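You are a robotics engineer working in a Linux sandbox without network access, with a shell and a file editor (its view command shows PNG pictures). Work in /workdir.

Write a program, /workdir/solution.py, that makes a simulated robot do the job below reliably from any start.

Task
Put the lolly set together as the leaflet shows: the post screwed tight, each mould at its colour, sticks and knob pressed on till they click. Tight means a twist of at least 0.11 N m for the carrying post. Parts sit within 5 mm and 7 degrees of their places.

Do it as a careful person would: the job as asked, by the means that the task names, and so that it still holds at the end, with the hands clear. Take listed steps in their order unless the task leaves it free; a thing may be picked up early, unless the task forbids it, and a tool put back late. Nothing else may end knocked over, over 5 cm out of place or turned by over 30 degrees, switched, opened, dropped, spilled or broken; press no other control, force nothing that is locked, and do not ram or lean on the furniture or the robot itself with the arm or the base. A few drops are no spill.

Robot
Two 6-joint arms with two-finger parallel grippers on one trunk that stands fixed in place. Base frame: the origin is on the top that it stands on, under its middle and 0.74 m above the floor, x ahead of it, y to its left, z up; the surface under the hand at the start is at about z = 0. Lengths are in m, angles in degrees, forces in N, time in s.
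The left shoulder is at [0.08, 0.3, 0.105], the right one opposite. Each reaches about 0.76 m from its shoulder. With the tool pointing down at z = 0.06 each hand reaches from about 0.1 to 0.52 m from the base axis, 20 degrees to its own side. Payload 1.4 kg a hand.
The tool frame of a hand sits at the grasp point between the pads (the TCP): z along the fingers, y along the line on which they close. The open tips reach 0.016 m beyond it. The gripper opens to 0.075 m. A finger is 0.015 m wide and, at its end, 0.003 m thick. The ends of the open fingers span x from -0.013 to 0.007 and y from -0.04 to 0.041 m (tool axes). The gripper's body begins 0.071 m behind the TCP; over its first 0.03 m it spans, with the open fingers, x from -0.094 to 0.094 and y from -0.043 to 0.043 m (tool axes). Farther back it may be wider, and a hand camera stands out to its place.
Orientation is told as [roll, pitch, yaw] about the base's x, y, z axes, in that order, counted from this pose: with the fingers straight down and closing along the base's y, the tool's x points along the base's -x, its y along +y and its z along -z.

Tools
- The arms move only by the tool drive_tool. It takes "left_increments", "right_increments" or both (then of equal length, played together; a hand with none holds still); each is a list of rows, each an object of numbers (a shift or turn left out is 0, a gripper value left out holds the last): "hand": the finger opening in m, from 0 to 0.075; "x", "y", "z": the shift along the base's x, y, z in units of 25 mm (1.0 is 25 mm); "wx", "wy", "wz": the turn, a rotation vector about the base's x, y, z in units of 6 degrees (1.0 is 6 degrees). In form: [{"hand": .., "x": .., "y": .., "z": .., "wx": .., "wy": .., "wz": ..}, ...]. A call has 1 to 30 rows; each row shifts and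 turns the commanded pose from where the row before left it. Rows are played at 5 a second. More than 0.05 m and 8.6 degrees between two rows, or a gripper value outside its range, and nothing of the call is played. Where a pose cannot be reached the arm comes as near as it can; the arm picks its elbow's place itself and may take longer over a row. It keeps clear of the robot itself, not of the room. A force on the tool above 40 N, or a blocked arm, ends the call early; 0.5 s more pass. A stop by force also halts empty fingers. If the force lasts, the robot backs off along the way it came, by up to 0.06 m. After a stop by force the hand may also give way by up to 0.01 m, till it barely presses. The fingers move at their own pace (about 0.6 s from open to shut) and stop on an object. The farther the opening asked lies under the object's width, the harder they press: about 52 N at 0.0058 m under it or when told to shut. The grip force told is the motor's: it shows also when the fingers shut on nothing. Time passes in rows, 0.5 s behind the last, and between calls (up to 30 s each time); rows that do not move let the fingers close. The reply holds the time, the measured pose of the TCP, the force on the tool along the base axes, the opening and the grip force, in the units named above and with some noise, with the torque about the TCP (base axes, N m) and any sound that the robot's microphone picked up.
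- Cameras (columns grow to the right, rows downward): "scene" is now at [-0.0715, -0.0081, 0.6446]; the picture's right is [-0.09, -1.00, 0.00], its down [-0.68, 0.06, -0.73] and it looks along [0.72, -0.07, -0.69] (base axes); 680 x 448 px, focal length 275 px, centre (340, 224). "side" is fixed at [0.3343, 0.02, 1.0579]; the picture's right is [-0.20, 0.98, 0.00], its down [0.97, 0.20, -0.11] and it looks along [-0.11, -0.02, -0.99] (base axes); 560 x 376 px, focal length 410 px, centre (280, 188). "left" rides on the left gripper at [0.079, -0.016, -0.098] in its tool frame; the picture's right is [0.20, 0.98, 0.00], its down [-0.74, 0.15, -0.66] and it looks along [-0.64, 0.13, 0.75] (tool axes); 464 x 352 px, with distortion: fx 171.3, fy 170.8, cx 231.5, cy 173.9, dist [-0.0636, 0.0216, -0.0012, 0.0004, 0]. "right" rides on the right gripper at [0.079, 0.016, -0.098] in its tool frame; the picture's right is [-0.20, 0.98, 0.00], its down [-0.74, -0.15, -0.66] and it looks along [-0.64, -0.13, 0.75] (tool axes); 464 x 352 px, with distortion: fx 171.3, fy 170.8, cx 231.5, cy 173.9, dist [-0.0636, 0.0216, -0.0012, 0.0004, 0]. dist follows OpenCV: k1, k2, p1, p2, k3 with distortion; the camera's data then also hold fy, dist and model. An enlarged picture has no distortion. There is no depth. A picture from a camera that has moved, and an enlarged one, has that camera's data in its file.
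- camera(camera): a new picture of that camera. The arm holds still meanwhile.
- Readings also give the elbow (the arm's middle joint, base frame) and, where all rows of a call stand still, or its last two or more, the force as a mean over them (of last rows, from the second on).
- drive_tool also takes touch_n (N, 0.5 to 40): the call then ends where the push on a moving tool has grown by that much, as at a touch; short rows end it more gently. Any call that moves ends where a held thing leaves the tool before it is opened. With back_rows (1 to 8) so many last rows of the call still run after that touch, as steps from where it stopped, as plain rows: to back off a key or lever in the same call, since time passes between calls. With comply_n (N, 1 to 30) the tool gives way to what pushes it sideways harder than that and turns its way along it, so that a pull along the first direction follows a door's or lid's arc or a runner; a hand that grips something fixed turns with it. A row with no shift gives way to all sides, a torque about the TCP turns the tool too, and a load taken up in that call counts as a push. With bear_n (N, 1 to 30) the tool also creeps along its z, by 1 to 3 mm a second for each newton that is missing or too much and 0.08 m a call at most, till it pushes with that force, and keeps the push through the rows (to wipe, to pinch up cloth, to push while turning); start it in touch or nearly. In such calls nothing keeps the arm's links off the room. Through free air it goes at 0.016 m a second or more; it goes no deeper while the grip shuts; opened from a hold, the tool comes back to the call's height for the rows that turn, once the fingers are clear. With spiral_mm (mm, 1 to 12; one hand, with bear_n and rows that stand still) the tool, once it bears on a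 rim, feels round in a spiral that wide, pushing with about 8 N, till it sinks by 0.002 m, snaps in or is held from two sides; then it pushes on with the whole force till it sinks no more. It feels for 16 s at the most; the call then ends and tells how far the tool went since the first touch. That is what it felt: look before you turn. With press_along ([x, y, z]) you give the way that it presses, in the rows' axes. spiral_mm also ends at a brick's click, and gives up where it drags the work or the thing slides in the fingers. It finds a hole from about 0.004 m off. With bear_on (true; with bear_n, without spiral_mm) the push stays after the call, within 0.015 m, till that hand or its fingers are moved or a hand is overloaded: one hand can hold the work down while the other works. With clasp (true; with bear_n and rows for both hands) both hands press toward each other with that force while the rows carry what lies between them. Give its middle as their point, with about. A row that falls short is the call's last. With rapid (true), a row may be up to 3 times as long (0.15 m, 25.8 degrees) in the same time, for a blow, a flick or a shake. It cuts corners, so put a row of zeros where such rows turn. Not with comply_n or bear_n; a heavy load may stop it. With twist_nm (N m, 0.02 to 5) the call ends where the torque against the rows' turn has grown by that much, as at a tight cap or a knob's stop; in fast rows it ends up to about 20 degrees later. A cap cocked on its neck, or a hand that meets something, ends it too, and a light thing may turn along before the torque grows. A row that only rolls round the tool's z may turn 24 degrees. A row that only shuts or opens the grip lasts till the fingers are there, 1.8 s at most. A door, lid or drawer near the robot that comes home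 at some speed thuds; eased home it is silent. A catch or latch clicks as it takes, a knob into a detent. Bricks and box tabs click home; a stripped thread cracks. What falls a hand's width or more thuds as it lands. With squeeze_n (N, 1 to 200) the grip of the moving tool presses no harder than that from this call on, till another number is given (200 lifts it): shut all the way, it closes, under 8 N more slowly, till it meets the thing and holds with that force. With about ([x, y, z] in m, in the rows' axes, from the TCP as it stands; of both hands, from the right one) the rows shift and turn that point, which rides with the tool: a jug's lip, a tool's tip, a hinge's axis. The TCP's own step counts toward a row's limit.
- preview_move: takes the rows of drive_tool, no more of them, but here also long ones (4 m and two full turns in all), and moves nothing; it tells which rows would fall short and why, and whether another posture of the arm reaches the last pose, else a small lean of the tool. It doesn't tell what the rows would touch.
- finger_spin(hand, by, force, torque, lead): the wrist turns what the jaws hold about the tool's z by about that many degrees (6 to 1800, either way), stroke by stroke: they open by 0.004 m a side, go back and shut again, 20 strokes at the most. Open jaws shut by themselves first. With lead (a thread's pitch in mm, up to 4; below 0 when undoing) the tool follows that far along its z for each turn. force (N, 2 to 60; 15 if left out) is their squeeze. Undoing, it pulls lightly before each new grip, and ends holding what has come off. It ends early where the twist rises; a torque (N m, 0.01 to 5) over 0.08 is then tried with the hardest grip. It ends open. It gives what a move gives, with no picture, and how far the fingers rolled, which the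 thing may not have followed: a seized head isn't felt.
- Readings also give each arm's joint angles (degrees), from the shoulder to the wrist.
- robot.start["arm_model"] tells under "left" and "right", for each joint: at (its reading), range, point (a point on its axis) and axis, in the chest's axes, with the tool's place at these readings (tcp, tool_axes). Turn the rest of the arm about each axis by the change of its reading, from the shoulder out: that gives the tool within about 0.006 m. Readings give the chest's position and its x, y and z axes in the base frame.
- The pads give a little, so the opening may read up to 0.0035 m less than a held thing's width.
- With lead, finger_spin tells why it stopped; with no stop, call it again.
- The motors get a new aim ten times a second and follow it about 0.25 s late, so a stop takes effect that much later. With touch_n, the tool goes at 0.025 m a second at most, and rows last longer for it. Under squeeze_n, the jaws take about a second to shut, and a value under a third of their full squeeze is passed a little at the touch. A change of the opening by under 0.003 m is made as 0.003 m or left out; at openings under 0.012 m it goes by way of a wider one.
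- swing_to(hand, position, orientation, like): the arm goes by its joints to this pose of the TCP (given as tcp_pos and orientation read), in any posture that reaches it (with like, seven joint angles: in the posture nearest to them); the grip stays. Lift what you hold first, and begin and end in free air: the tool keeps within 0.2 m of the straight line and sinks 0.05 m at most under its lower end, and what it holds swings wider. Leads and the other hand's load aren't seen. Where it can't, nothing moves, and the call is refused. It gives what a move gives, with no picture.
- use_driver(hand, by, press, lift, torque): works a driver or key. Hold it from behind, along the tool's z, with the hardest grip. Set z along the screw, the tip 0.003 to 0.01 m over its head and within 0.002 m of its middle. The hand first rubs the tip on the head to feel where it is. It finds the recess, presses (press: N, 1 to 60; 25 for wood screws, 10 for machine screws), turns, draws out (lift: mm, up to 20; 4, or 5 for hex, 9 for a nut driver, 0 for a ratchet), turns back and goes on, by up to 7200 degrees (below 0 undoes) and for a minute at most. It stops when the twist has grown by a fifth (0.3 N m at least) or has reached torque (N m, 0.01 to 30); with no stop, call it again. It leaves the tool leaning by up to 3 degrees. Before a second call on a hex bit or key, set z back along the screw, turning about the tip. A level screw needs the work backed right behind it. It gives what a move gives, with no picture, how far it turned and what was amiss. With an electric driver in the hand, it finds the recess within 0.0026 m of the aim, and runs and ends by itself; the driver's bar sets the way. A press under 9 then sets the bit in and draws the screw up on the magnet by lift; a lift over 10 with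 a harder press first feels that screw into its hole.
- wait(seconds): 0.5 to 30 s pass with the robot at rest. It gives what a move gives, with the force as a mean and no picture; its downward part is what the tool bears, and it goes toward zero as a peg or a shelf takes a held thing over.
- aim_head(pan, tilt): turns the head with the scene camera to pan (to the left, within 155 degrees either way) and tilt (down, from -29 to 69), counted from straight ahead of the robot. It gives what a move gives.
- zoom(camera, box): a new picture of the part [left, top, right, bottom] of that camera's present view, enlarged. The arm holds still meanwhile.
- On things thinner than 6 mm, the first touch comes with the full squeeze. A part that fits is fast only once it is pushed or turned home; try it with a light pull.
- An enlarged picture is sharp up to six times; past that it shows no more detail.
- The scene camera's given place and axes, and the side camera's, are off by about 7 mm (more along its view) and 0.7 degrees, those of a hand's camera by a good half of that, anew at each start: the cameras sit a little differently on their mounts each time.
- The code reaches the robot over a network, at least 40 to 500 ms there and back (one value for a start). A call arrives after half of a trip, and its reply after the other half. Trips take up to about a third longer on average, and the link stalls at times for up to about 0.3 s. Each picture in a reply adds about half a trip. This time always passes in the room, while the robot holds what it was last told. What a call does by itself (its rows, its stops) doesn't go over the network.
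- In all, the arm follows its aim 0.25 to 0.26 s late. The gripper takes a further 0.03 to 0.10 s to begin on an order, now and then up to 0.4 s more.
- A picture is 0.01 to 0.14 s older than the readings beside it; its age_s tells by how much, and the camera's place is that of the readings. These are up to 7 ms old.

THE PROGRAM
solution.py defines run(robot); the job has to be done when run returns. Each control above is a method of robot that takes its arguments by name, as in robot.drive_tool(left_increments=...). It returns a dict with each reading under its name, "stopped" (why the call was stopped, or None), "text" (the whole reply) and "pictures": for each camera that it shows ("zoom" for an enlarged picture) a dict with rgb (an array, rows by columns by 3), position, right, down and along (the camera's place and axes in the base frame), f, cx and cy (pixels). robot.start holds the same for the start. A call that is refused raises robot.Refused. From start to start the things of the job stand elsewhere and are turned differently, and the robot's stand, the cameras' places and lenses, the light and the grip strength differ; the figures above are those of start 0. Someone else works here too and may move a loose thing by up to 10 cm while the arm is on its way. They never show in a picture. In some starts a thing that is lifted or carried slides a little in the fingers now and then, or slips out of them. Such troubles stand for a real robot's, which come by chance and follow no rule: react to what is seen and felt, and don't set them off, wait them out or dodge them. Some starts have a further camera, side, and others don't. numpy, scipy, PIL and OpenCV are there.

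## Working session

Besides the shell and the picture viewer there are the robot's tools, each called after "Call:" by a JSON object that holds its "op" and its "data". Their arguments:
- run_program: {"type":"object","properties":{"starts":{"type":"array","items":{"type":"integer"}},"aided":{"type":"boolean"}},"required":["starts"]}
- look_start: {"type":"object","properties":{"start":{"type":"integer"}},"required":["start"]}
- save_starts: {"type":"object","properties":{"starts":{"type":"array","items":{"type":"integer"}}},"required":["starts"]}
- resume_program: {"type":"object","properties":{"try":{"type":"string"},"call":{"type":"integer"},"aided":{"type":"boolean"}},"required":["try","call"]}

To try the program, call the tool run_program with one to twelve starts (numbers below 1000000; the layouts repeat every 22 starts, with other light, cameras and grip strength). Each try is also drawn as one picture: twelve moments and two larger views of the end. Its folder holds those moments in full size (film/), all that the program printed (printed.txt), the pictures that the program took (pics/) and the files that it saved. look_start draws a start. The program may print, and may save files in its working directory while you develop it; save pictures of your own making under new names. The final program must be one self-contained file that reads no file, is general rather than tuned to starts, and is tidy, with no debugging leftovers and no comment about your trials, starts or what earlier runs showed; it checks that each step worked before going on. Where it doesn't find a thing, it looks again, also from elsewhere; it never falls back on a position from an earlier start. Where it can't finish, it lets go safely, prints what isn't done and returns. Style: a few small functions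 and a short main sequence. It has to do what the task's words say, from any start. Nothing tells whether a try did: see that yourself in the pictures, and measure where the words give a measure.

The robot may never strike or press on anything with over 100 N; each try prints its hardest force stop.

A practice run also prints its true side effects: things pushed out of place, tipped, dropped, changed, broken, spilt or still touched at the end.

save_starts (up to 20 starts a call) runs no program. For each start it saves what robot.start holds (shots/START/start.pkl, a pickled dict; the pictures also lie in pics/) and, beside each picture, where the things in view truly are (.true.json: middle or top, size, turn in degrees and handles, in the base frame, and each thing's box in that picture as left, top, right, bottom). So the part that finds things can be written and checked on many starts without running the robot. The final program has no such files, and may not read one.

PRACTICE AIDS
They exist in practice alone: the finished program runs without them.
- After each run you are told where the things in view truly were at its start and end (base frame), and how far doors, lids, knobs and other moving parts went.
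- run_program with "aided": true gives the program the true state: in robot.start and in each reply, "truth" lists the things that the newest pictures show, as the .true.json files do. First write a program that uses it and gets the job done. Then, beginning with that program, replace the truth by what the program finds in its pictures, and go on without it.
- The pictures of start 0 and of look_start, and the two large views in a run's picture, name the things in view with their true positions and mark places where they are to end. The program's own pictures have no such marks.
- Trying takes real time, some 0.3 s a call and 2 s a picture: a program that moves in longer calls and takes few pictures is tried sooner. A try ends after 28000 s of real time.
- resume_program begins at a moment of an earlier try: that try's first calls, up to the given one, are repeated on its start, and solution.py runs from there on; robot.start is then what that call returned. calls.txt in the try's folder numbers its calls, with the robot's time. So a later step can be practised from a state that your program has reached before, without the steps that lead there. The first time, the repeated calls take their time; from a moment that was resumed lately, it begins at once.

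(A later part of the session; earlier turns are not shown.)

```bash
cd /workdir; cat src/skills.py src/calibrate.py
```

```text
# ---------------------------------------------------------------- handling the parts

HOPS = np.vstack([np.zeros(3), ring(0.002, 0, 6)[[0, 3, 1, 4, 2, 5]], ring(0.004, 0, 2)])


def glimpse(cell, arm, name, slack, search=0.008):
    """Look with a hand's camera where a thing exactly is, and note that. False if it should show and does not."""
    at, shape = cell.things[name], SHAPES[name]
    view, pivot = arm.look(apply(at, shape.corners), 0.25 if name in SEATS else 0.03), pose(apply(at, shape.centre))
    found = first_good(fit_thing(cell, view, name, pivot @ turn("z", yaw) @ inv(pivot) @ at, slack, search)
                       for yaw in (0, -7, 7, -14, 14) if abs(yaw) <= 3 * slack[5])
    if not found.hidden() and found.share >= 0.45:
        cell.place(name, found.at)
    return found.hidden() or found.share >= 0.45


def sight(cell, arm, name, slack, search=0.008):
    if not glimpse(cell, arm, name, slack, search):
        cell.doubt(name)
        raise Trouble("the %s is not where it was" % name)


def sight_held(cell, arm):
    """Look how the part lies in the fingers, where it may have slid or swung. False if that cannot be made out."""
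    name, tool = arm.holds, arm.tool()
    view = arm.look(apply(tool @ arm.held, SHAPES[name].corners), 0.25)
    guesses = ((tool @ turn("y", lean) @ arm.held @ shift(z=-drop), search)
               for drop, search in ((0, 0.004), (0, 0.012), (0.014, 0.008)) for lean in (0, -10, 10, -22, 22, -40, 40))
    found = first_good(fit_thing(cell, view, name, at, (3, 0.5, 3, 0.7, 4, 0.7), search, tool) for at, search in guesses)
    if not found.hidden() and found.share >= 0.45:
        arm.held = inv(tool) @ found.at
    return found.hidden() or found.share >= 0.45


def hover(cell, arm, tool):
    travel(cell, arm, arm.need(tool))
    arm.settle(tool, 0.003)


def hover_with(cell, arm, at):
    """Bring the held part above a pose, and see that it is still in its place in the fingers."""
    hover(cell, arm, raised(at, kind_of(arm.holds).lift_at(at)) @ inv(arm.held))
    if not sight_held(cell, arm):
        raise Trouble("the %s has shifted in the fingers" % arm.holds)


def take(cell, name, option):
    """Come down on a part and close the fingers on it."""
    arm, grip, lift = option.arm, option.grip, cell.lift_of(name)

    def tool(height):
        return raised(cell.things[name] @ option.hold, height)

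    arm.grip(min(arm.width(), grip.width + PLAY))
    hover(cell, arm, tool(lift))
    arm.grip(grip.width + PLAY)
    sight(cell, arm, name, (5, 5, 1.5, 1.5, 1.5, 6), 0.012)
    arm.slide(tool(lift), shake=1)
    arm.slide(tool(0), shake=0.8)
    glimpse(cell, arm, name, (1.5, 1.5, 1, 0.5, 0.5, 2), 0.004)
    arm.settle(tool(0), 0.0015)
    arm.clicked = False
    arm.grip(0)
    if not grip.least < arm.width() < grip.width + 0.003:
        raise Trouble("the fingers missed the %s" % name)
    arm.holds, arm.span = name, round(arm.width() + 0.001, 3)
    arm.held = inv(min(grip.tools, key=lambda hold: np.abs(hold - option.hold).sum()))


def lift_out(cell, arm):
    """Lift the part that the fingers have closed on; one that lies is first drawn clear of what stands close by."""
    tool, lift = arm.tool(arm.aim), cell.lift_of(arm.holds)
    if tilt_of(cell.things[arm.holds]) > 30:
        room, load = cell.room(arm), carried(arm)

        def freedom(step):
            postures = [arm.solve(pose(step) @ raised(tool, height)) for height in (0.01, lift / 2, lift)]
            return -1 if any(q is None for q in postures) else min(room.clearance(q, load, 0.005) for q in postures)

        tool = pose(max(np.vstack([np.zeros(3), ring(0.005, 0, 8), ring(0.01, 0, 8)]), key=freedom)) @ tool
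        arm.slide(raised(tool, 0.005), pace=0.003, shake=0.5)
    arm.slide(raised(tool, lift), shake=0.7, push=0)
    arm.settle(raised(tool, lift), 0.004)


def let_go(cell, arm):
    """Open the fingers, rise off the part and look at it."""
    arm.play([arm.joints()] * 3, push=0)
    name, tool = arm.holds, arm.tool()
    cell.things[name], arm.holds = tool @ arm.held, None
    arm.grip(arm.span + PLAY)
    above = raised(tool, cell.lift_of(name))
    arm.slide(above, shake=0.5)
    arm.settle(above, 0.004)
    sight(cell, arm, name, (3, 3, 2, 3, 3, 4))


def held_option(arm):
    """The grip in which an arm holds its part, as it has turned out."""
    return Option(0, arm, Grip(inv(arm.held), kind_of(arm.holds).copies, arm.span, 0), inv(arm.held))


def turn_for(cell, arm, at, push=0):
    """Choose which way round the held part goes to a pose. False if the arm cannot bring it there."""
    best = best_hold(cell.room(arm), kind_of(arm.holds), held_option(arm).grip, at, push=push, spare=0)
    if best:
        arm.held = inv(best[1])
    return bool(best)


def sink(arm, tool, push):
    """Let the tool down toward a pose in short steps, for as long as it follows."""
    before = np.inf
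    while before - arm.above(tool) > 0.002 and not arm.clicked:
        before = arm.above(tool)
        arm.slide(raised(tool, max(before - 0.007, 0)), pace=0.002, shake=0.7, push=push)


def check_held(cell, arm):
    """See that the part has not slid in the fingers since the last look."""
    before, shape = arm.held, SHAPES[arm.holds]
    if not sight_held(cell, arm) or np.abs(apply(before, shape.corners) - apply(arm.held, shape.corners)).max() > 0.004:
        raise Trouble("the %s has slid in the fingers" % arm.holds)


def lower(cell, arm, at, entry, loose):
    """Lower the held part from straight above to a pose, and try a little beside wherever it stops on a rim.

    Gives the tool's pose for the part to be all the way down."""
    outward = turn("z", np.degrees(np.arctan2(*(at - arm.base)[1::-1, 3])))
    arm.slide(raised(at, kind_of(arm.holds).lift_at(at)) @ inv(arm.held), shake=1)
    for count, hop in enumerate(HOPS):
        tool = pose(apply(outward, hop)) @ at @ inv(arm.held)
        arm.slide(raised(tool, entry + 0.007), shake=1)
        arm.settle(raised(tool, entry + 0.007), 0.0008)
        if count:
            check_held(cell, arm)
        sink(arm, tool, 0)
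        sink(arm, tool, 2.5)
        if arm.above(tool) < (loose if count else min(loose, 0.014)) or arm.clicked:
            return tool
        arm.slide(raised(arm.tool(), 0.004), push=0)
    raise Trouble("the %s does not come down where it should" % arm.holds)


def set_down(cell, arm):
    """Put the held part down at a waystation, to be taken in another grip."""
    kind = kind_of(arm.holds)
    at = best_detour(cell, arm.holds, [held_option(arm)], spare=0).at
    turn_for(cell, arm, at)
    hover_with(cell, arm, at)
    cell.stops[arm.holds].append(at)
    in_rack = tilt_of(at) < 30 and at[2, 3] > 0.002
    if in_rack:
        rack = cell.things[kind.rack]
        sight(cell, arm, kind.rack, (3, 3, 1, 0.2, 0.2, 1.5), 0.005)
        at = cell.things[kind.rack] @ inv(rack) @ at
    lower(cell, arm, at, kind.entry if in_rack else 0.005, 0.008)
    let_go(cell, arm)


def lay_aside(cell, arm):
    """Let a part whose place in the fingers is unknown down on the table by feel, to be found anew."""
    room, name = cell.room(arm), arm.holds
    tools = [shift(*spot, 0.022) @ turn("z", np.degrees(np.arctan2(*(spot - arm.base[:2, 3])[::-1]))) @ turn("y", -30) @ DOWN
             for spot in free_spots(cell, name, cell.things)]
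    tool = next((tool for tool in tools if rate(room, tool, arm.span, 0.1) is not None), None)
    if tool is None:
        raise Trouble("there is no room to lay the %s aside" % name)
    hover(cell, arm, raised(tool, 0.1))
    sink(arm, tool, 0)
    cell.things[name], arm.holds = arm.tool() @ arm.held, None
    cell.doubt(name)
    arm.grip(arm.span + 2 * PLAY)
    arm.slide(raised(tool, 0.1), shake=0.5)


def press_home(arm, tool):
    """Push straight down toward a pose, harder wherever it goes no deeper, till the held part clicks."""
    force, most = 8, most_push(tool)
    while not arm.clicked and force < most + 4:
        before = arm.above(tool)
        if before < -0.012:
            raise Trouble("the %s has gone past its seat" % arm.holds)
        arm.press(raised(tool, before), min(force, most))
        force += 4 * (before - arm.above(tool) < 0.003)
    return arm.clicked


def insert(cell, arm):
    """Bring the held part over its seat, aim by eye, lower it in and, if the grip allows, press it home."""
    name, kind = arm.holds, kind_of(arm.holds)
    host = SEATS[name][0]
    hover_with(cell, arm, seat_of(name, cell.things))
    sight(cell, arm, host, {"stand": (4, 4, 1, 0.2, 0.2, 2), "post": (2, 2, 0.2, 0.2, 0.2, 4)}.get(host, (2, 2, 0.3, 1, 1, 2)))
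    tool = lower(cell, arm, seat_of(name, cell.things), kind.entry, max(kind.loose, kind.entry / 2))
    cell.note_seated(name, not kind.push or name != "post" and press_home(arm, tool))
    let_go(cell, arm)
    if not cell.at_seat(name):
        raise Trouble("the %s has not stayed in its seat" % name)
    cell.note_seated(name, name != "post" and arm.clicked)


def stroke_range(cell, arm, turned):
    """From and to which angles the hand can turn about the post; they lie a whole number of its flats apart."""
    def reach(sign):
        angles = itertools.takewhile(lambda a: rate(cell.room(arm), turned(a), arm.span, 0, KINDS["post"].push) is not None,
                                     range(15 * sign, 76 * sign, 15 * sign))
        return ([0] + list(angles))[-1]

    high, low = reach(1), reach(-1)
    length = min((high - low) // 45 * 45, 90)
    if not length:
        raise Trouble("there is no room to turn the post")
    end = 15 * ((high + low - length) // 30)
    return end + length, end


def screw_tight(cell, arm):
    """Turn the post clockwise, stroke by stroke, till the twist is well above what is asked."""
    axis, tool, angle, twists = pose(cell.things["post"][:3, 3]), arm.tool(arm.aim), 0, [0]

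    def turned(degrees):
        return axis @ turn("z", degrees) @ inv(axis) @ tool

    start, end = stroke_range(cell, arm, turned)
    for _ in range(1800 // (start - end)):
        arm.slide(turned(angle), shake=0.6, push=KINDS["post"].push)
        while angle > end:
            angle = max(end, angle - (22.5 if twists[-1] < 0.14 else 4))
            arm.follow([turned(angle + 1), turned(angle)], pace=0.012)
            twists.append(arm.reply[arm.side + "_moment"][2])
            if min(twists[-2:]) > 0.28 or min(twists[-6:]) > 0.2:
                return True
        arm.play([arm.aim] * 3, push=0)
        tool = raised(tool, min(0, arm.tool()[2, 3] - tool[2, 3]) / 2)
        arm.grip(arm.span + PLAY)
        arm.follow([turned(a) for a in range(end + 15, start + 1, 15)], pace=0.02)
        angle = start
        arm.settle(turned(angle), 0.0025)
        arm.grip(0)
        if abs(arm.width() - arm.span) > 0.004:
            raise Trouble("the fingers missed the post")
    return False


def fasten(cell, name):
    """Take hold of a part that stands loose in its seat, and screw or press it home. One that jams is to come out again."""
    option = next(iter(fastening_options(cell, name, cell.things)), None)
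    if option is None:
        raise Trouble("no hand can get at the %s to fasten it" % name)
    arm = option.arm
    take(cell, name, option)
    home = raised(arm.tool(), (seat_of(name, cell.things) - cell.things[name])[2, 3])
    cell.note_seated(name, screw_tight(cell, arm) if name == "post" else press_home(arm, home))
    let_go(cell, arm)
    if name != "post" and name not in cell.fast:
        cell.tries[name] += 1
        off = inv(seat_of(name, cell.things)) @ cell.things[name]
        if not arm.clicked and (off[2, 3] > 0.002 or tilt_of(off) > 4):
            cell.seated.remove(name)
        elif arm.clicked or cell.tries[name] > 1:
            cell.note_seated(name, True)
            if not arm.clicked:
                print("The %s is all the way down under the full push, though no click was heard." % name)
    sight(cell, arm, "stand", (6, 6, 1, 0.2, 0.2, 6), 0.015)


def carry_along(cell, arm, handle, poses):
    """Lift the stand, take it through the poses and set it down. False if it does not come down to the table."""
    try:
        arm.slide(raised(poses[0] @ handle, CARRY_LIFT), pace=0.002, shake=0.6, push=-2.5)
        arm.follow([raised(at @ handle, CARRY_LIFT) for at in poses[1:]], pace=0.008, shake=0.5)
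    finally:
        cell.place("stand", flat(arm.tool(arm.aim) @ inv(handle)))
        arm.slide(cell.things["stand"] @ handle, pace=0.003, shake=0.5, push=0)
    return arm.above(cell.things["stand"] @ handle) < 0.005


def carry_stand(cell, goal):
    """Carry the stand by its knob to a pose, just above the table, in as many strokes as it takes."""
    for _ in range(6):
        cell.place("stand", cell.things["stand"])
        path = Floor(cell).path(goal)
        if len(path) < 3:
            return
        option, poses = longest_stroke(cell, path)
        arm = option.arm
        take(cell, "knob", option)
        handle = inv(poses[0]) @ arm.tool(arm.aim)
        if not carry_along(cell, arm, handle, poses):
            carry_along(cell, arm, handle, poses[::-1])
            raise Trouble("something is in the stand's way")
        let_go(cell, arm)
        sight(cell, arm, "stand", (6, 6, 1, 0.2, 0.2, 5), 0.015)

# ---------------------------------------------------------------- measuring the arms' errors on the stand


def aimed(eye, target, roll, above):
    """A camera frame at the eye that shows the target so many degrees above its middle."""
    ahead = unit(target - eye)
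    right = unit(np.cross(ahead, UP))
    return pose(eye, np.c_[right, np.cross(ahead, right), ahead]) @ turn("z", roll) @ turn("x", -above)


def viewpoints(arm, room, centre, count):
    """Postures, as unlike as may be, from which the hand's camera sees a spot on the table."""
    random, found = np.random.default_rng(1), []
    home = np.degrees(np.arctan2(*(arm.base[:3, 3] - centre)[1::-1]))
    hand = hand_points(arm.side, 0.075)
    for _ in range(6000):
        around, above, far, roll, aside = random.uniform((-90, 20, 0.2, 120, -30), (90, 75, 0.38, 240, 30))
        eye = centre + apply(turn("z", home + around) @ turn("y", -above), (far, 0, 0))
        q = arm.solve(aimed(eye, centre, roll, 22) @ turn("y", aside) @ inv(arm.mount), 8)
        if q is not None and arm.tool(q)[2, 3] > 0.18 and room.clearance(q, hand, 0.06) >= 0.06:
            found.append(q)
            if len(found) == 6 * count:
                break
    if not found:
        return []
    chosen = [min(found, key=lambda q: np.abs(q[4:]).sum())]
    while len(chosen) < count:
        chosen.append(max(found, key=lambda q: np.linalg.norm((chosen - q) * (1.5, 1.5, 1.5, 1, 1, 0.6), axis=1).min()))
    tour = [chosen.pop(0)]
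    while chosen:
        tour.append(chosen.pop(int(np.argmin(np.abs(chosen - tour[-1]).max(1)))))
    return tour


def sight_stand(view, stand, wide):
    """The stand's fit in a view whose camera may be well off."""
    best = None
    for nod, roll in [(0, 0)] + [(n, r) for n in (-5, 0, 5, 10, -10) for r in (0, -5, 5)] * wide:
        askew = view.frame @ shift(y=0.1, z=-0.1) @ turn("x", nod) @ turn("z", roll) @ shift(y=-0.1, z=0.1) @ inv(view.frame)
        found = fit([view], STAND, "white", askew @ stand, (40, 40, 40, 6, 6, 6), search=0.04 if wide else 0.015, reach=0.012)
        if best is None or found.count > best.count:
            best = found
        if best.share > 0.85:
            break
    return best


def adjust(arm, sights, stand):
    """Set the arm's errors so that all its sights of the stand agree with where that is."""
    top = shift(z=DECK / 1000)

    def misses(errors):
        arm.set_errors(errors)
        rows = [(errors - ERRORS) / ERROR_SPREAD]
        for q, seen in sights:
            miss = step_between(stand @ top, arm.eye(q) @ seen @ top)
            miss = np.r_[miss[:3] * 1000, np.degrees(miss[3:]) * 5] / 0.6
            rows.append(miss / (1 + miss @ miss / 30) ** 0.25)
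        return np.concatenate(rows)

    arm.set_errors(least_squares(misses, arm.errors).x)


def calibrate(cell, arm):
    """Measure an arm's errors from views of the stand, which has to stay where it is meanwhile."""
    sights, stand = [], cell.things["stand"]
    room, hand = cell.room(arm), hand_points(arm.side, 0.075)
    arm.set_errors(ERRORS)
    for posture in viewpoints(arm, room, apply(stand, STAND.centre), 12):
        room.travel(posture, hand, 0.05)
        arm.settle(arm.tool(posture), 0.01)
        picture, q = arm.snap(apply(stand, STAND.corners), 0.1 if len(sights) > 1 else 0.6)
        if not sights:
            arm.white = white_of(picture["rgb"])
        view = View(picture, arm.eye(q), arm.white)
        found = sight_stand(view, stand, len(sights) < 2)
        if found.share > 0.6 and found.count > 150:
            sights.append((q, inv(view.frame) @ found.at))
            adjust(arm, sights, stand)
    room.travel(arm.park, hand, 0.05)
    if len(sights) < 7 or not still_there(cell, cell.head.look(apply(stand, STAND.corners)), "stand"):
        arm.set_errors(ERRORS)
        raise Trouble("the %s hand's camera did not find the stand where it was" % arm.side)
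    arm.calibrated = True
```

```bash
cd /workdir; cat src/survey.py; cat src/devkit.py src/expkit.py src/exp14.py
```

```text
# ---------------------------------------------------------------- finding the things

TABLE = box((0.08, 0.5), (-0.48, 0.44), (0, 0.1))
YAWS = [turn("z", yaw) for yaw in range(0, 360, 15)]
# How far off a guess may be: for a thing at rest, for one that leans, and in a camera that is not yet set right.
RESTING, LEANING, UNLEVELLED = (10, 10, 0.3, 0.3, 0.3, 12), (20, 20, 20, 20, 20, 20), (20, 20, 25, 1.5, 1.5, 12)


class Head:
    """The scene camera, which stays as it is aimed."""

    def __init__(self, robot):
        self.robot, self.fix, self.white, self.levelled = robot, np.eye(4), 1.0, False
        robot.aim_head(pan=0, tilt=55)
        self.lens = robot.camera(camera="scene")["pictures"]["scene"]
        self.white = white_of(self.look(TABLE, 0).rgb)

    def look(self, points, border=0.15):
        box_ = zoom_box(self.lens, self.fix @ camera_frame(self.lens), points, border)
        picture = self.robot.zoom(camera="scene", box=box_)["pictures"]["zoom"]
        return View(picture, self.fix @ camera_frame(picture), self.white)

    def level_on(self, stand):
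        """Set the camera's frame right so that the stand lies flat on the table, and give the stand's pose."""
        seen = fit([self.look(apply(stand, STAND.corners))], STAND, "white", stand, UNLEVELLED).at
        self.fix, self.levelled = flat(seen) @ inv(seen) @ self.fix, True
        return flat(seen)


def on_table(point):
    return -0.05 < point[0] < 0.52 and abs(point[1]) < 0.54


def stand_guesses(view):
    """Poses at which the deck's pattern of pockets shows, with the labels' colours the right way round."""
    x, y = np.meshgrid(np.arange(-116, 117, 2), np.arange(-76, 77, 2), indexing="ij")
    holes = sum((np.abs(x - a) < 22) & (np.abs(y - b) < 13) for a, b in POCKETS.values())
    pattern = ((np.abs(x) < 110) & (np.abs(y) < 70) & (holes == 0)).astype(np.float32)
    x, y = np.meshgrid(*[np.arange(-0.36, 0.36, 0.002)] * 2, indexing="ij")
    found = []
    for yaw in range(0, 180, 4):
        frame = shift(0.3) @ turn("z", yaw)
        top = sample(view.likeness("white"), view.project(apply(frame, np.dstack([x, y, 0 * x + DECK / 1000]))))
        _, score, _, (j, i) = cv2.minMaxLoc(cv2.matchTemplate(top, pattern - pattern.mean(), cv2.TM_CCOEFF))
        found.append((score, frame @ shift(x[i, j] + 0.116, y[i, j] + 0.076)))

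    def labelled(at):
        spots = {colour: box(a + np.arange(-12, 13, 6), b * 61 / ROW + np.arange(-4, 5, 2), [DECK]) / 1000
                 for colour, (a, b) in POCKETS.items()}
        return sum(sample(view.likeness(colour), view.project(apply(at, points))[None]).mean()
                   for colour, points in spots.items())

    return [max(at, at @ turn("z", 180), key=labelled) for _, at in sorted(found, key=lambda item: -item[0])[:3]]


def silhouette(view, shape, at, corner, size):
    """The pixels, in a square of the view, of what shows of a shape above the rack that it may hang in."""
    mask = np.zeros((size, size), np.uint8)
    for piece in shape.pieces[:2] if shape is STICK and tilt_of(at) < 20 else shape.pieces:
        outline = cv2.convexHull(np.round((view.project(apply(at, piece)) - corner) * 8).astype(np.int32))
        cv2.fillConvexPoly(mask, outline, 1, shift=3)
    return mask


def centred(view, pixel, shape, at):
    """The pose, shifted on its level till the shape's middle is seen at the pixel."""
    middle = apply(at, shape.centre)
    return pose(view.on_level(pixel, middle[2]) - middle) @ at


def laid(view, pixel, shape, rest, things):
    """The same for a pose of rest, on the highest top that is seen there, or on the table."""
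    for level in (0.064, 0.034, 0.014):
        at = centred(view, pixel, shape, raised(rest, level))
        spot = [*apply(at, shape.centre)[:2], level]
        if any(abs(SHAPES[name].distance(apply(inv(things[name]), [spot]))[0]) < 0.002 for name in RACKS + ["stand"] if name in things):
            return at
    return centred(view, pixel, shape, rest)


def coloured_guesses(view, name, things):
    """Poses at which a part covers a patch of its colour that no other thing explains, the best covers first."""
    kind, found, coloured = kind_of(name), [], (view.likeness(COLOURS[name]) > 0.5).astype(np.uint8)
    for other, at in things.items():
        if other != name and COLOURS[other] == COLOURS[name]:
            taken = silhouette(view, SHAPES[other], at, 0, view.size[0])[:view.size[1]]
            coloured[cv2.dilate(taken, np.ones((3, 3))) > 0] = 0
    count, labels, stats, middles = cv2.connectedComponentsWithStats(coloured)
    for k in range(1, count):
        place = view.on_level(middles[k], 0.04)
        scale = view.f / np.linalg.norm(place - view.frame[:3, 3])
        if not on_table(place) or not 3.5e-4 < stats[k, cv2.CC_STAT_AREA] / scale ** 2 < 0.012:
            continue
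        size = int(3 * kind.shape.radius * scale)
        corner = np.round(middles[k] - size / 2).astype(int)
        patch = np.pad(labels == k, size)[corner[1] + size:corner[1] + 2 * size, corner[0] + size:corner[0] + 2 * size]
        rests = [laid(view, middles[k], kind.shape, rest, things) for rest in kind.rests]
        for rest in rests + [shift(z=kind.slots[0][2, 3])] * (kind.rack not in things):
            for yaw in YAWS[:len(YAWS) // 2 if rest[2, 2] ** 2 > 0.99 else None]:
                at = centred(view, middles[k], kind.shape, yaw @ rest)
                off = np.argwhere(silhouette(view, kind.shape, at, corner, size)).mean(0)[::-1] + corner - middles[k]
                at = centred(view, middles[k] - off, kind.shape, at)
                mask = silhouette(view, kind.shape, at, corner, size) > 0
                found.append(((mask & patch).sum() / (mask | patch).sum(), at))
    return [at for _, at in sorted(found, key=lambda item: -item[0])]


def knob_guesses(view, things):
    """Poses at which the knob's ball fills a pale circle."""
    radius = 0.017 * view.f / np.linalg.norm(view.on_level(view.middle, 0.04) - view.frame[:3, 3])
    circles = cv2.HoughCircles(np.clip(view.rgb.min(2), 0, 255).astype(np.uint8), cv2.HOUGH_GRADIENT, 1, radius, param1=50,
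                               param2=8, minRadius=int(0.7 * radius), maxRadius=int(1.4 * radius) + 1)
    pixels = [p[:2] for p in (circles[0] if circles is not None else [])
              if on_table(view.on_level(p[:2], 0.04)) and view.likeness("white")[int(p[1]), int(p[0])] > 0.4]
    upright, lying = KINDS["knob"].rests
    return [laid(view, pixel, KNOB, rest, things) for pixel in pixels[:10] for rest in [upright] + [yaw @ lying for yaw in YAWS[::2]]]


def rack_guesses(things, rack):
    """Poses at which the parts that stand upright are in the rack's slots, as many of them as may be."""
    parts = [(at[:2, 3] @ (1, 1j), np.array([slot[:2, 3] @ (1, 1j) for slot in kind_of(name).slots])) for name, at in things.items()
             if name in SEATS and kind_of(name).rack == rack and abs(at[2, 3] - kind_of(name).slots[0][2, 3]) < 0.008]
    ranked, guesses = [], []
    for (a, first), (b, second) in itertools.combinations(parts, 2):
        for s, t in itertools.product(first, second):
            if s != t and abs(abs(a - b) - abs(s - t)) < 0.012:
                spin = np.exp(1j * np.angle((b - a) / (t - s)))
                middle = (a + b - spin * (s + t)) / 2
                misses = sum(min(0.02, np.abs(middle + spin * slots - spot).min()) for spot, slots in parts)
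                ranked.append((misses, shift(middle.real, middle.imag) @ turn("z", np.angle(spin, deg=True))))
    ranked.sort(key=lambda item: item[0])
    for misses, at in ranked:
        if misses < ranked[0][0] + 0.012 and all(np.abs(at - other)[:2].dot((0.1, 0, 0, 1)).max() > 0.015 for other in guesses):
            guesses.append(at)
    return guesses


def guesses_for(cell, view, name):
    """The places made for a thing, and the poses at which the view seems to show it."""
    things = cell.things
    if name not in SEATS:
        around = [shift(*step) @ things[name] for step in box(*[np.arange(-0.09, 0.1, 0.03)] * 2, [0])] if name in things else []
        return [], (stand_guesses(view) if name == "stand" else rack_guesses(things, name)) + around
    places = cell.slots(name) + ([seat_of(name, things)] if SEATS[name][0] in things else [])
    guesses = knob_guesses(view, things) if name == "knob" else coloured_guesses(view, name, things)

    def over_a_hole(at):
        return tilt_of(at) < 30 and any(np.hypot(*(at - place)[:2, 3]) < 0.02 and (at - place)[2, 3] > 0.004 for place in places)

    return places, [at for at in guesses if not over_a_hole(at)][:None if name == "knob" else 10]


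def fit_thing(cell, view, name, at, slack, search=0.008, pivot=None):
    """Fit a thing in a view, leaving out what the other things and the robot hide of it."""
    view.blockers = in_the_way(cell.bodies(name, at), view.frame[:3, 3], SHAPES[name], at)
    pivot = pose(apply(at, SHAPES[name].centre)) if pivot is None else pivot
    return fit([view], SHAPES[name], COLOURS[name], at, slack, pivot, search)


def in_the_way(bodies, eye, shape, at):
    """Those of the bodies that may hide a part of the shape from the eye."""
    sight = apply(at, shape.centre) - eye
    near = []
    for other, place in bodies:
        middle = apply(place, other.centre) - eye
        share = np.clip(middle @ sight / (sight @ sight), 0, 1)
        if np.linalg.norm(middle - share * sight) < other.radius + share * shape.radius:
            close = other.distance(apply(inv(place), [eye]))[0] < 0.04
            if not (close and other is CAMERA):
                near.append((other, place, 0.0015 if other in (FINGER, PALM) else 0.003 * close))
    return near


def apart(a, b, shape):
    return np.linalg.norm(apply(a, shape.centre) - apply(b, shape.centre))


def locate(cell, camera, wide, name):
    """Search a wide view for a thing and check the best guesses in close ones. Gives the best fit, or None."""
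    shape, (places, guesses) = SHAPES[name], guesses_for(cell, wide, name)
    usual = RESTING if cell.head.levelled else UNLEVELLED

    def ranked(view, poses, slack, search):
        fits = [fit_thing(cell, view, name, at, slack, search) for at in poses]
        for found in fits:
            found.bonus = 0.1 * any(np.abs((found.at - place)[:3, 3] / (2, 2, 1)).max() < 0.003 for place in places)
        fits = [found for found in fits if apply(found.at, shape.corners)[:, 2].min() > -0.006 or name == "stand"]
        return sorted(fits, key=Fit.merit, reverse=True)

    rough, checked = ranked(wide, places + guesses, usual, 0.008 if name in SEATS else 0.02), []
    rough.sort(key=lambda found: not (found.bonus and found.share > 0.35))
    for _ in range(3):
        if not rough or any(found.sure() for found in checked):
            break
        near = [found.at for found in rough if apart(found.at, rough[0].at, shape) < 0.05][:8]
        rough = [found for found in rough if apart(found.at, rough[0].at, shape) >= 0.05]
        close = camera.look(apply(near[0], shape.corners), 0.3 if name in SEATS else 0.1)
        fits = ranked(close, near, usual, 0.005)
        if name in SEATS and not any(found.sure() for found in fits):
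            fits += ranked(close, near, LEANING, 0.008)
        checked += [found for found in fits if found.share > 0.5 and found.count > (25 if name in SEATS else 110)]
    return max(checked, key=Fit.merit, default=None)


def look_around(cell, name, best=None):
    """Search for a thing with the hands' cameras, first where it seems to be, and give its pose."""
    spots = [cell.things[name][:2, 3]] if name in cell.things else []
    spots += [(x, y * side) for side in (-1, 1) for x, y in ((0.3, 0.3), (0.3, 0.05), (0.15, 0.15), (0.15, 0.42))]
    for k, spot in enumerate(spots):
        arm, centre = cell.arms[int(spot[1] < 0)], np.r_[spot, 0.03]
        for q in [] if arm.holds else viewpoints(arm, cell.room(arm), centre, 1 if k else 3):
            travel(cell, arm, q)
            arm.settle(arm.tool(q), 0.004)
            found = locate(cell, arm, arm.look(centre + box(*[(-0.15, 0.15)] * 2, [0])), name)
            best = max(filter(None, (best, found)), key=Fit.merit, default=None)
            if best and best.sure():
                return best.at
    if best is None:
        raise Trouble("the %s is nowhere to be seen" % name)
    return best.at


def still_there(cell, view, name):
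    at = cell.things[name]
    found = fit_thing(cell, view, name, at, (3, 3, 1, 1, 1, 3), 0.0)
    return found.hidden() or found.share > 0.4 and apart(found.at, at, SHAPES[name]) < 0.004


def follow_stand(cell):
    """Note where the stand has slid to, as the scene camera shows it. False if it is not near where it was."""
    at = cell.things["stand"]
    view = cell.head.look(apply(at, STAND.corners))
    found = first_good(fit_thing(cell, view, "stand", at, RESTING, search) for search in (0.0, 0.015))
    if found.share > 0.55 and found.count > 60:
        cell.place("stand", flat(found.at))
        return True
    return found.shown < 60


def find_stand(cell):
    if "stand" in cell.things and follow_stand(cell):
        return
    found = locate(cell, cell.head, cell.head.look(TABLE, 0), "stand")
    at = found.at if found else look_around(cell, "stand")
    if not cell.head.levelled:
        at = cell.head.level_on(at)
    if any(name.endswith("mould") for name in cell.seated) and at[:3, 0] @ cell.things["stand"][:3, 0] < 0:
        at = at @ turn("z", 180)
    cell.place("stand", flat(at))


def find_counter(view):
    """The counter begins where the table's colour ends on the right."""
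    x, y = np.meshgrid(np.arange(0.14, 0.6, 0.004), np.arange(0.36, -0.56, -0.002), indexing="ij")
    rgb = sample(view.rgb, view.project(np.dstack([x, y, 0 * x])))
    tint = rgb / (rgb.sum(2, keepdims=True) + 1)
    some = tint[:90:3, :360:6].reshape(-1, 3)
    table = some[np.argmax((cdist(some, some) < 0.01).sum(1))]
    unlike = np.percentile(np.linalg.norm(tint - table, axis=2), 8, axis=0)
    return shift(y=y[0, 3 + np.argmax((unlike[6:] - unlike[:-6]) * (y[0, 3:-3] < -0.37))])


def find_racks(cell, wide, racks, parts):
    """Find racks by the parts that stand in their slots, and keep those parts' places as first guesses."""
    for name in parts:
        if kind_of(name).copies == 2 and kind_of(name).rack in racks:
            others = {other: at for other, at in cell.things.items() if other not in RACKS}
            for at in coloured_guesses(wide, name, others)[:1]:
                cell.things[name] = fit_thing(cell, wide, name, at, RESTING).at
    for name in racks:
        cell.note_found(name, locate(cell, cell.head, wide, name))
    for name in [name for name in parts if name in cell.things]:
        at = cell.things.pop(name)
        cell.things.update({name: slot for slot in cell.slots(name) if apart(slot, at, SHAPES[name]) < 0.015})


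def survey(cell):
    """Park the arms and bring the places of all things up to date, as far as the scene camera shows them."""
    for arm in cell.arms:
        park(cell, arm)
    find_stand(cell)
    if cell.seated:
        close = cell.head.look(apply(cell.things["stand"], box((-0.11, 0.11), (-0.07, 0.07), (0, 0.2))), 0)
        cell.seated = [name for name in cell.seated if name not in cell.doubts and still_there(cell, close, name)]
    wide, before = cell.head.look(TABLE, 0), cell.things
    if "counter" not in before:
        before["counter"] = find_counter(wide)
    lost = [name for name in RACKS + ORDER if name not in cell.seated and not cell.holder(name)
            and (name in cell.doubts or not still_there(cell, wide, name))]
    parts = [name for name in lost if name in SEATS]
    cell.things = {name: at for name, at in before.items() if name not in parts}
    find_racks(cell, wide, [name for name in lost if name in RACKS], parts)
    for name in parts:
        cell.note_found(name, locate(cell, cell.head, wide, name))
    for name in [name for name in parts if name in cell.doubts and len(parts) > 1]:
        cell.note_found(name, locate(cell, cell.head, wide, name))
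    cell.things = {**before, **cell.things}

# ---- dev only
import pickle,time,builtins,os
np.set_printoptions(precision=2,suppress=True,linewidth=220)
_LOG=open('log.txt','w');_T={'t':0,'n':0,'pics':0}
def log(*a): _LOG.write('%6.1f #%d '%(_T['t'],_T['n'])+' '.join(str(x) for x in a)+'\n');_LOG.flush()
def P(t): return '(%.1f %.1f %.1f y%.1f t%.1f)'%(*t[:3,3]*1000,yaw_of(t),tilt_of(t))
def D(a,b): d=step_between(a,b);return '[%.1f %.1f %.1f | %.1f %.1f %.1f]'%(*d[:3]*1000,*np.degrees(d[3:]))
TRUTH={}
def true_name(n): return {'lolly stand':'stand','carrying post':'post','ball knob':'knob','tall drainer':'tall rack','low drainer':'low rack'}.get(n,n.replace(' lolly',''))
def true_pose(t):
    n=true_name(t['name']);c=pose(t['centre'])@turn('z',t['yaw'])
    if 'stick' in n: return c@turn('x',t['tilt'] if t['tilt']>45 else 0)@shift(z=.0085)
    if n=='knob': return c@shift(z=-.0225)
    return c@shift(z=-t['size'][2]/2)
def note_truth(r):
    for t in r.get('truth') or []:
        if true_name(t['name']) in SHAPES: TRUTH[true_name(t['name'])]=true_pose(t);TRUTH['raw '+true_name(t['name'])]=t
class Spy:
    def __init__(s,robot): s.robot,s.start,s.Refused=robot,robot.start,robot.Refused;note_truth(robot.start)
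    def __getattr__(s,k):
        def call(**kw):
            r=getattr(s.robot,k)(**kw);_T['n']+=1;_T['t']=r.get('time',_T['t']);note_truth(r)
            extra={a:b for a,b in r.items() if not a.startswith(('left_','right_','chest','head','left joints','right joints','taken','stop')) and 'times;' not in a and a not in('text','time','pictures','truth','stopped')}
            if k!='preview_move' and (r.get('stopped') or extra): log('  REPLY',k,r.get('stopped'),extra)
            return r
        return call
def overlay(view,items,k=1):
    im=np.ascontiguousarray(np.clip(view.rgb,0,255).astype('u1')[:,:,::-1])
    if k>1: im=cv2.resize(im,None,fx=k,fy=k,interpolation=cv2.INTER_CUBIC)
    for shape,at,col in items:
        for p in visible_edges(view,shape,at)[2]: cv2.circle(im,tuple(np.round(((p+.5)*k-.5)*16).astype(int)),10,col,-1,cv2.LINE_AA,4)
    return im
def save(tag,im):
    _T['pics']+=1;cv2.imwrite('d%03d_%s.jpg'%(_T['pics'],tag.replace(' ','_')),im,[1,88]);return _T['pics']
def tool_at(p,yaw=0,tilt=0): return pose(p)@turn('z',yaw)@turn('y',-tilt)@DOWN
def st(a): r=a.reply;return 'F%s M%s dq%s w%.1f'%(np.array(r.get(a.side+'_mean force',r[a.side+'_wrist_force'])),np.array(r[a.side+'_moment']),inverse(a.base,a.order)-a.joints(),a.width()*1000)
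def raw(n): t=TRUTH['raw '+n];return t['centre'],t['yaw'],t['tilt']
import traceback
_fit_thing=fit_thing;LAST=[]
def fit_thing(cell,view,name,at,slack,search=0.008,pivot=None):
    f=_fit_thing(cell,view,name,at,slack,search,pivot);LAST.append((view,name,at,slack,search,pivot,f,list(view.blockers)));return f
def report(tag,rec,keep=False):
    view,name,at,slack,search,pivot,f,bl=rec;view.blockers=bl;shape=SHAPES[name];c=pose(shape.centre);tr=TRUTH.get(name)
    n=save(tag+' '+name,overlay(view,[(shape,at,(255,0,0)),(shape,f.at,(0,0,255))],2 if view.size[0]<500 else 1))
    log('fit',tag,name,'pic',n,'share %.2f n %d/%d'%(f.share,f.count,f.shown),'moved',D(at@c,f.at@c),'vs truth',D(tr@c,f.at@c) if tr is not None else '')
    if keep or f.share<.7: pickle.dump(dict(rgb=view.rgb.astype('f2'),f=view.f,middle=view.middle,frame=view.frame,tag=name,guess=at,at=f.at,truth=tr,slack=slack,pivot=pivot,search=search,
        blockers=[([k for k,v in globals().items() if v is b[0]][0],)+b[1:] for b in bl]),open('v%03d.pkl'%n,'wb'))
_first_good=first_good
def first_good(fits):
    LAST.clear();f=_first_good(fits);report('hand%d'%len(LAST),next(r for r in LAST if r[6] is f));return f
_still=still_there
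def still_there(cell,view,name):
    ok=_still(cell,view,name);f=LAST[-1][6]
    if not ok or f.share<.65: report('still=%s'%ok,LAST[-1])
    return ok
_locate=locate
def locate(cell,camera,wide,name):
    LAST.clear();t=time.time();f=_locate(cell,camera,wide,name)
    if f is None: log('LOCATE failed',name,len(LAST),P(TRUTH[name]) if name in TRUTH else '');save('lost '+name,overlay(wide,[]))
    else: report('locate%s %.1fs'%(''if f.sure() else '?',time.time()-t),next(r for r in LAST if r[6] is f))
    return f
def show(x):
    if isinstance(x,Option): return '%s tilt%.0f w%.0f cost%.1f'%(x.arm.side,tilt_of(x.hold@DOWN),x.grip.width*1000,x.cost)
    if isinstance(x,Arm): return x.side+':'+str(x.holds)
    if isinstance(x,np.ndarray) and x.shape==(4,4): return P(x)
    if isinstance(x,(Cell,dict)): return ''
    if isinstance(x,(list,tuple)): return '['+' '.join(show(v) for v in x[:3])+']'
    if isinstance(x,float): return '%.4f'%x
    return str(x)[:40]
def traced(fn):
    def g(*a,**k):
        log('>',fn.__name__.upper(),*[show(x) for x in a]);t=time.time()
        try: r=fn(*a,**k)
        except Trouble as e:
            if not hasattr(e,'seen'): e.seen=1;log('TROUBLE in',fn.__name__,e)
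            raise
        if r is not None: log('<',fn.__name__,show(r),'%.1fs'%(time.time()-t))
        return r
    return g
for _n in 'take let_go lower sink set_down press_home insert screw_tight stroke_range fasten carry_stand free_hand get_bearings fetch deliver best_station best_detour look_around calibrate longest_stroke lay_aside carry_along lift_out'.split(): globals()[_n]=traced(globals()[_n])
_follow=Arm.follow
def follow(s,tools,**k):
    _follow(s,tools,**k);log('  slid',s.side[0],'z%.0f'%(tools[-1][2,3]*1000),D(tools[-1],s.tool()),st(s),'push %.0f'%s.push)
Arm.follow=follow
_route=Room.route
def route(s,*a):
    t=time.time();w=_route(s,*a);log('  route',s.arm.side[0],len(w),'%.1fs'%(time.time()-t),w[-1].round());return w
Room.route=route
_gb=get_bearings;LIMIT=[9];SURVEY_ONLY=False
def get_bearings(cell):
    LIMIT[0]-=1
    if LIMIT[0]<0: raise KeyboardInterrupt
    if SURVEY_ONLY: survey(cell);raise KeyboardInterrupt
    _gb(cell);log('seated',len(cell.seated),'fast',len(cell.fast),'errors',*[a.errors for a in cell.arms if LIMIT[0]==8])
_run=run
def run(robot):
    t=time.time()
    try: _run(Spy(robot))
    except KeyboardInterrupt: print('too many troubles')
    except Exception: log(traceback.format_exc());print('CRASH',traceback.format_exc()[-300:])
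    log('END real %.0fs'%(time.time()-t))

_grip=Arm.grip
def grip(s,o):
    _grip(s,o)
    if o==0: log('  closed w%.1f'%(s.width()*1000))
Arm.grip=grip
LIMIT[0]=14
def corner(cell,name,rng):
    for k in range(8):
        try:
            arm=cell.holder(name)
            if not arm:
                choices=options(cell,name,cell.things[name],cell.things) or options(cell,name,cell.things[name],cell.things,spare=0)
                if k:
                    at=cell.things[name];fl=[]
                    for _ in range(60):
                        g=KINDS['stick'].grips[-1-rng.integers(36)];a=cell.arms[1];tn,ln=rng.choice([0,8,-8,16,-16]),rng.choice([0,0,12,20,28])*-np.sign(at[2,1])
                        b=best_hold(cell.room(a,name),KINDS['stick'],g,at,UP*tn+at[:3,0]*ln)
                        if b: fl.append(Option(b[0],a,g,b[1]))
                    choices=[fl[i] for i in rng.permutation(len(fl))[:3]] or choices
                o=best_detour(cell,name,choices).option;arm=o.arm
                log('GRIP',k,'w%.0f'%(o.grip.width*1000),'from',o.hold[:3,3]*1000,'tooltilt %.0f'%tilt_of(cell.things[name]@o.hold@DOWN),'skew %.0f'%np.degrees(np.arccos(abs(o.hold[2,1]))))
                take(cell,name,o);lift_out(cell,arm)
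            if sight_held(cell,arm): set_down(cell,arm)
            else: lay_aside(cell,arm);get_bearings(cell)
        except Trouble as t:
            print('trouble',k,t);get_bearings(cell)
        if _T['t']>1300: break
_travel=travel_alone;DROPPED=set();RNG=[None]
def travel_drop(cell,arm,q):
    if arm.holds and arm.holds not in DROPPED:
        DROPPED.add(arm.holds);way=[arm.aim]+cell.room(arm).route(q,carried(arm),0.02);u=RNG[0].uniform(0,len(way)-1)
        for w in way[1:int(u)+1]: arm.swing(w)
        arm.swing(way[int(u)]+(way[int(u)+1]-way[int(u)])*(u%1))
        log('DROP',arm.holds,P(arm.tool()@arm.held));print('drop',arm.holds)
        _grip(arm,arm.width()+.012);_grip(arm,0);raise Trouble('dropped')
    _travel(cell,arm,q)
_assemble=assemble
def assemble(cell):
    global travel_alone
    rng=RNG[0]=np.random.default_rng(int(abs(cell.robot.start['right_tcp_pos'][0])*1e4))
    get_bearings(cell)
    lying=[n for n in ORDER if 'stick' in n and tilt_of(cell.things[n])>30]
    if lying: return corner(cell,lying[0],rng)
    travel_alone=travel_drop
    for _ in range(12):
        try:
            get_bearings(cell)
            for name in ['post','knob','yellow mould','yellow stick']:
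                if _T['t']>2000: return
                put_on(cell,name)
            return
        except Trouble as t: print('again',t);cell.mishaps+=1
```

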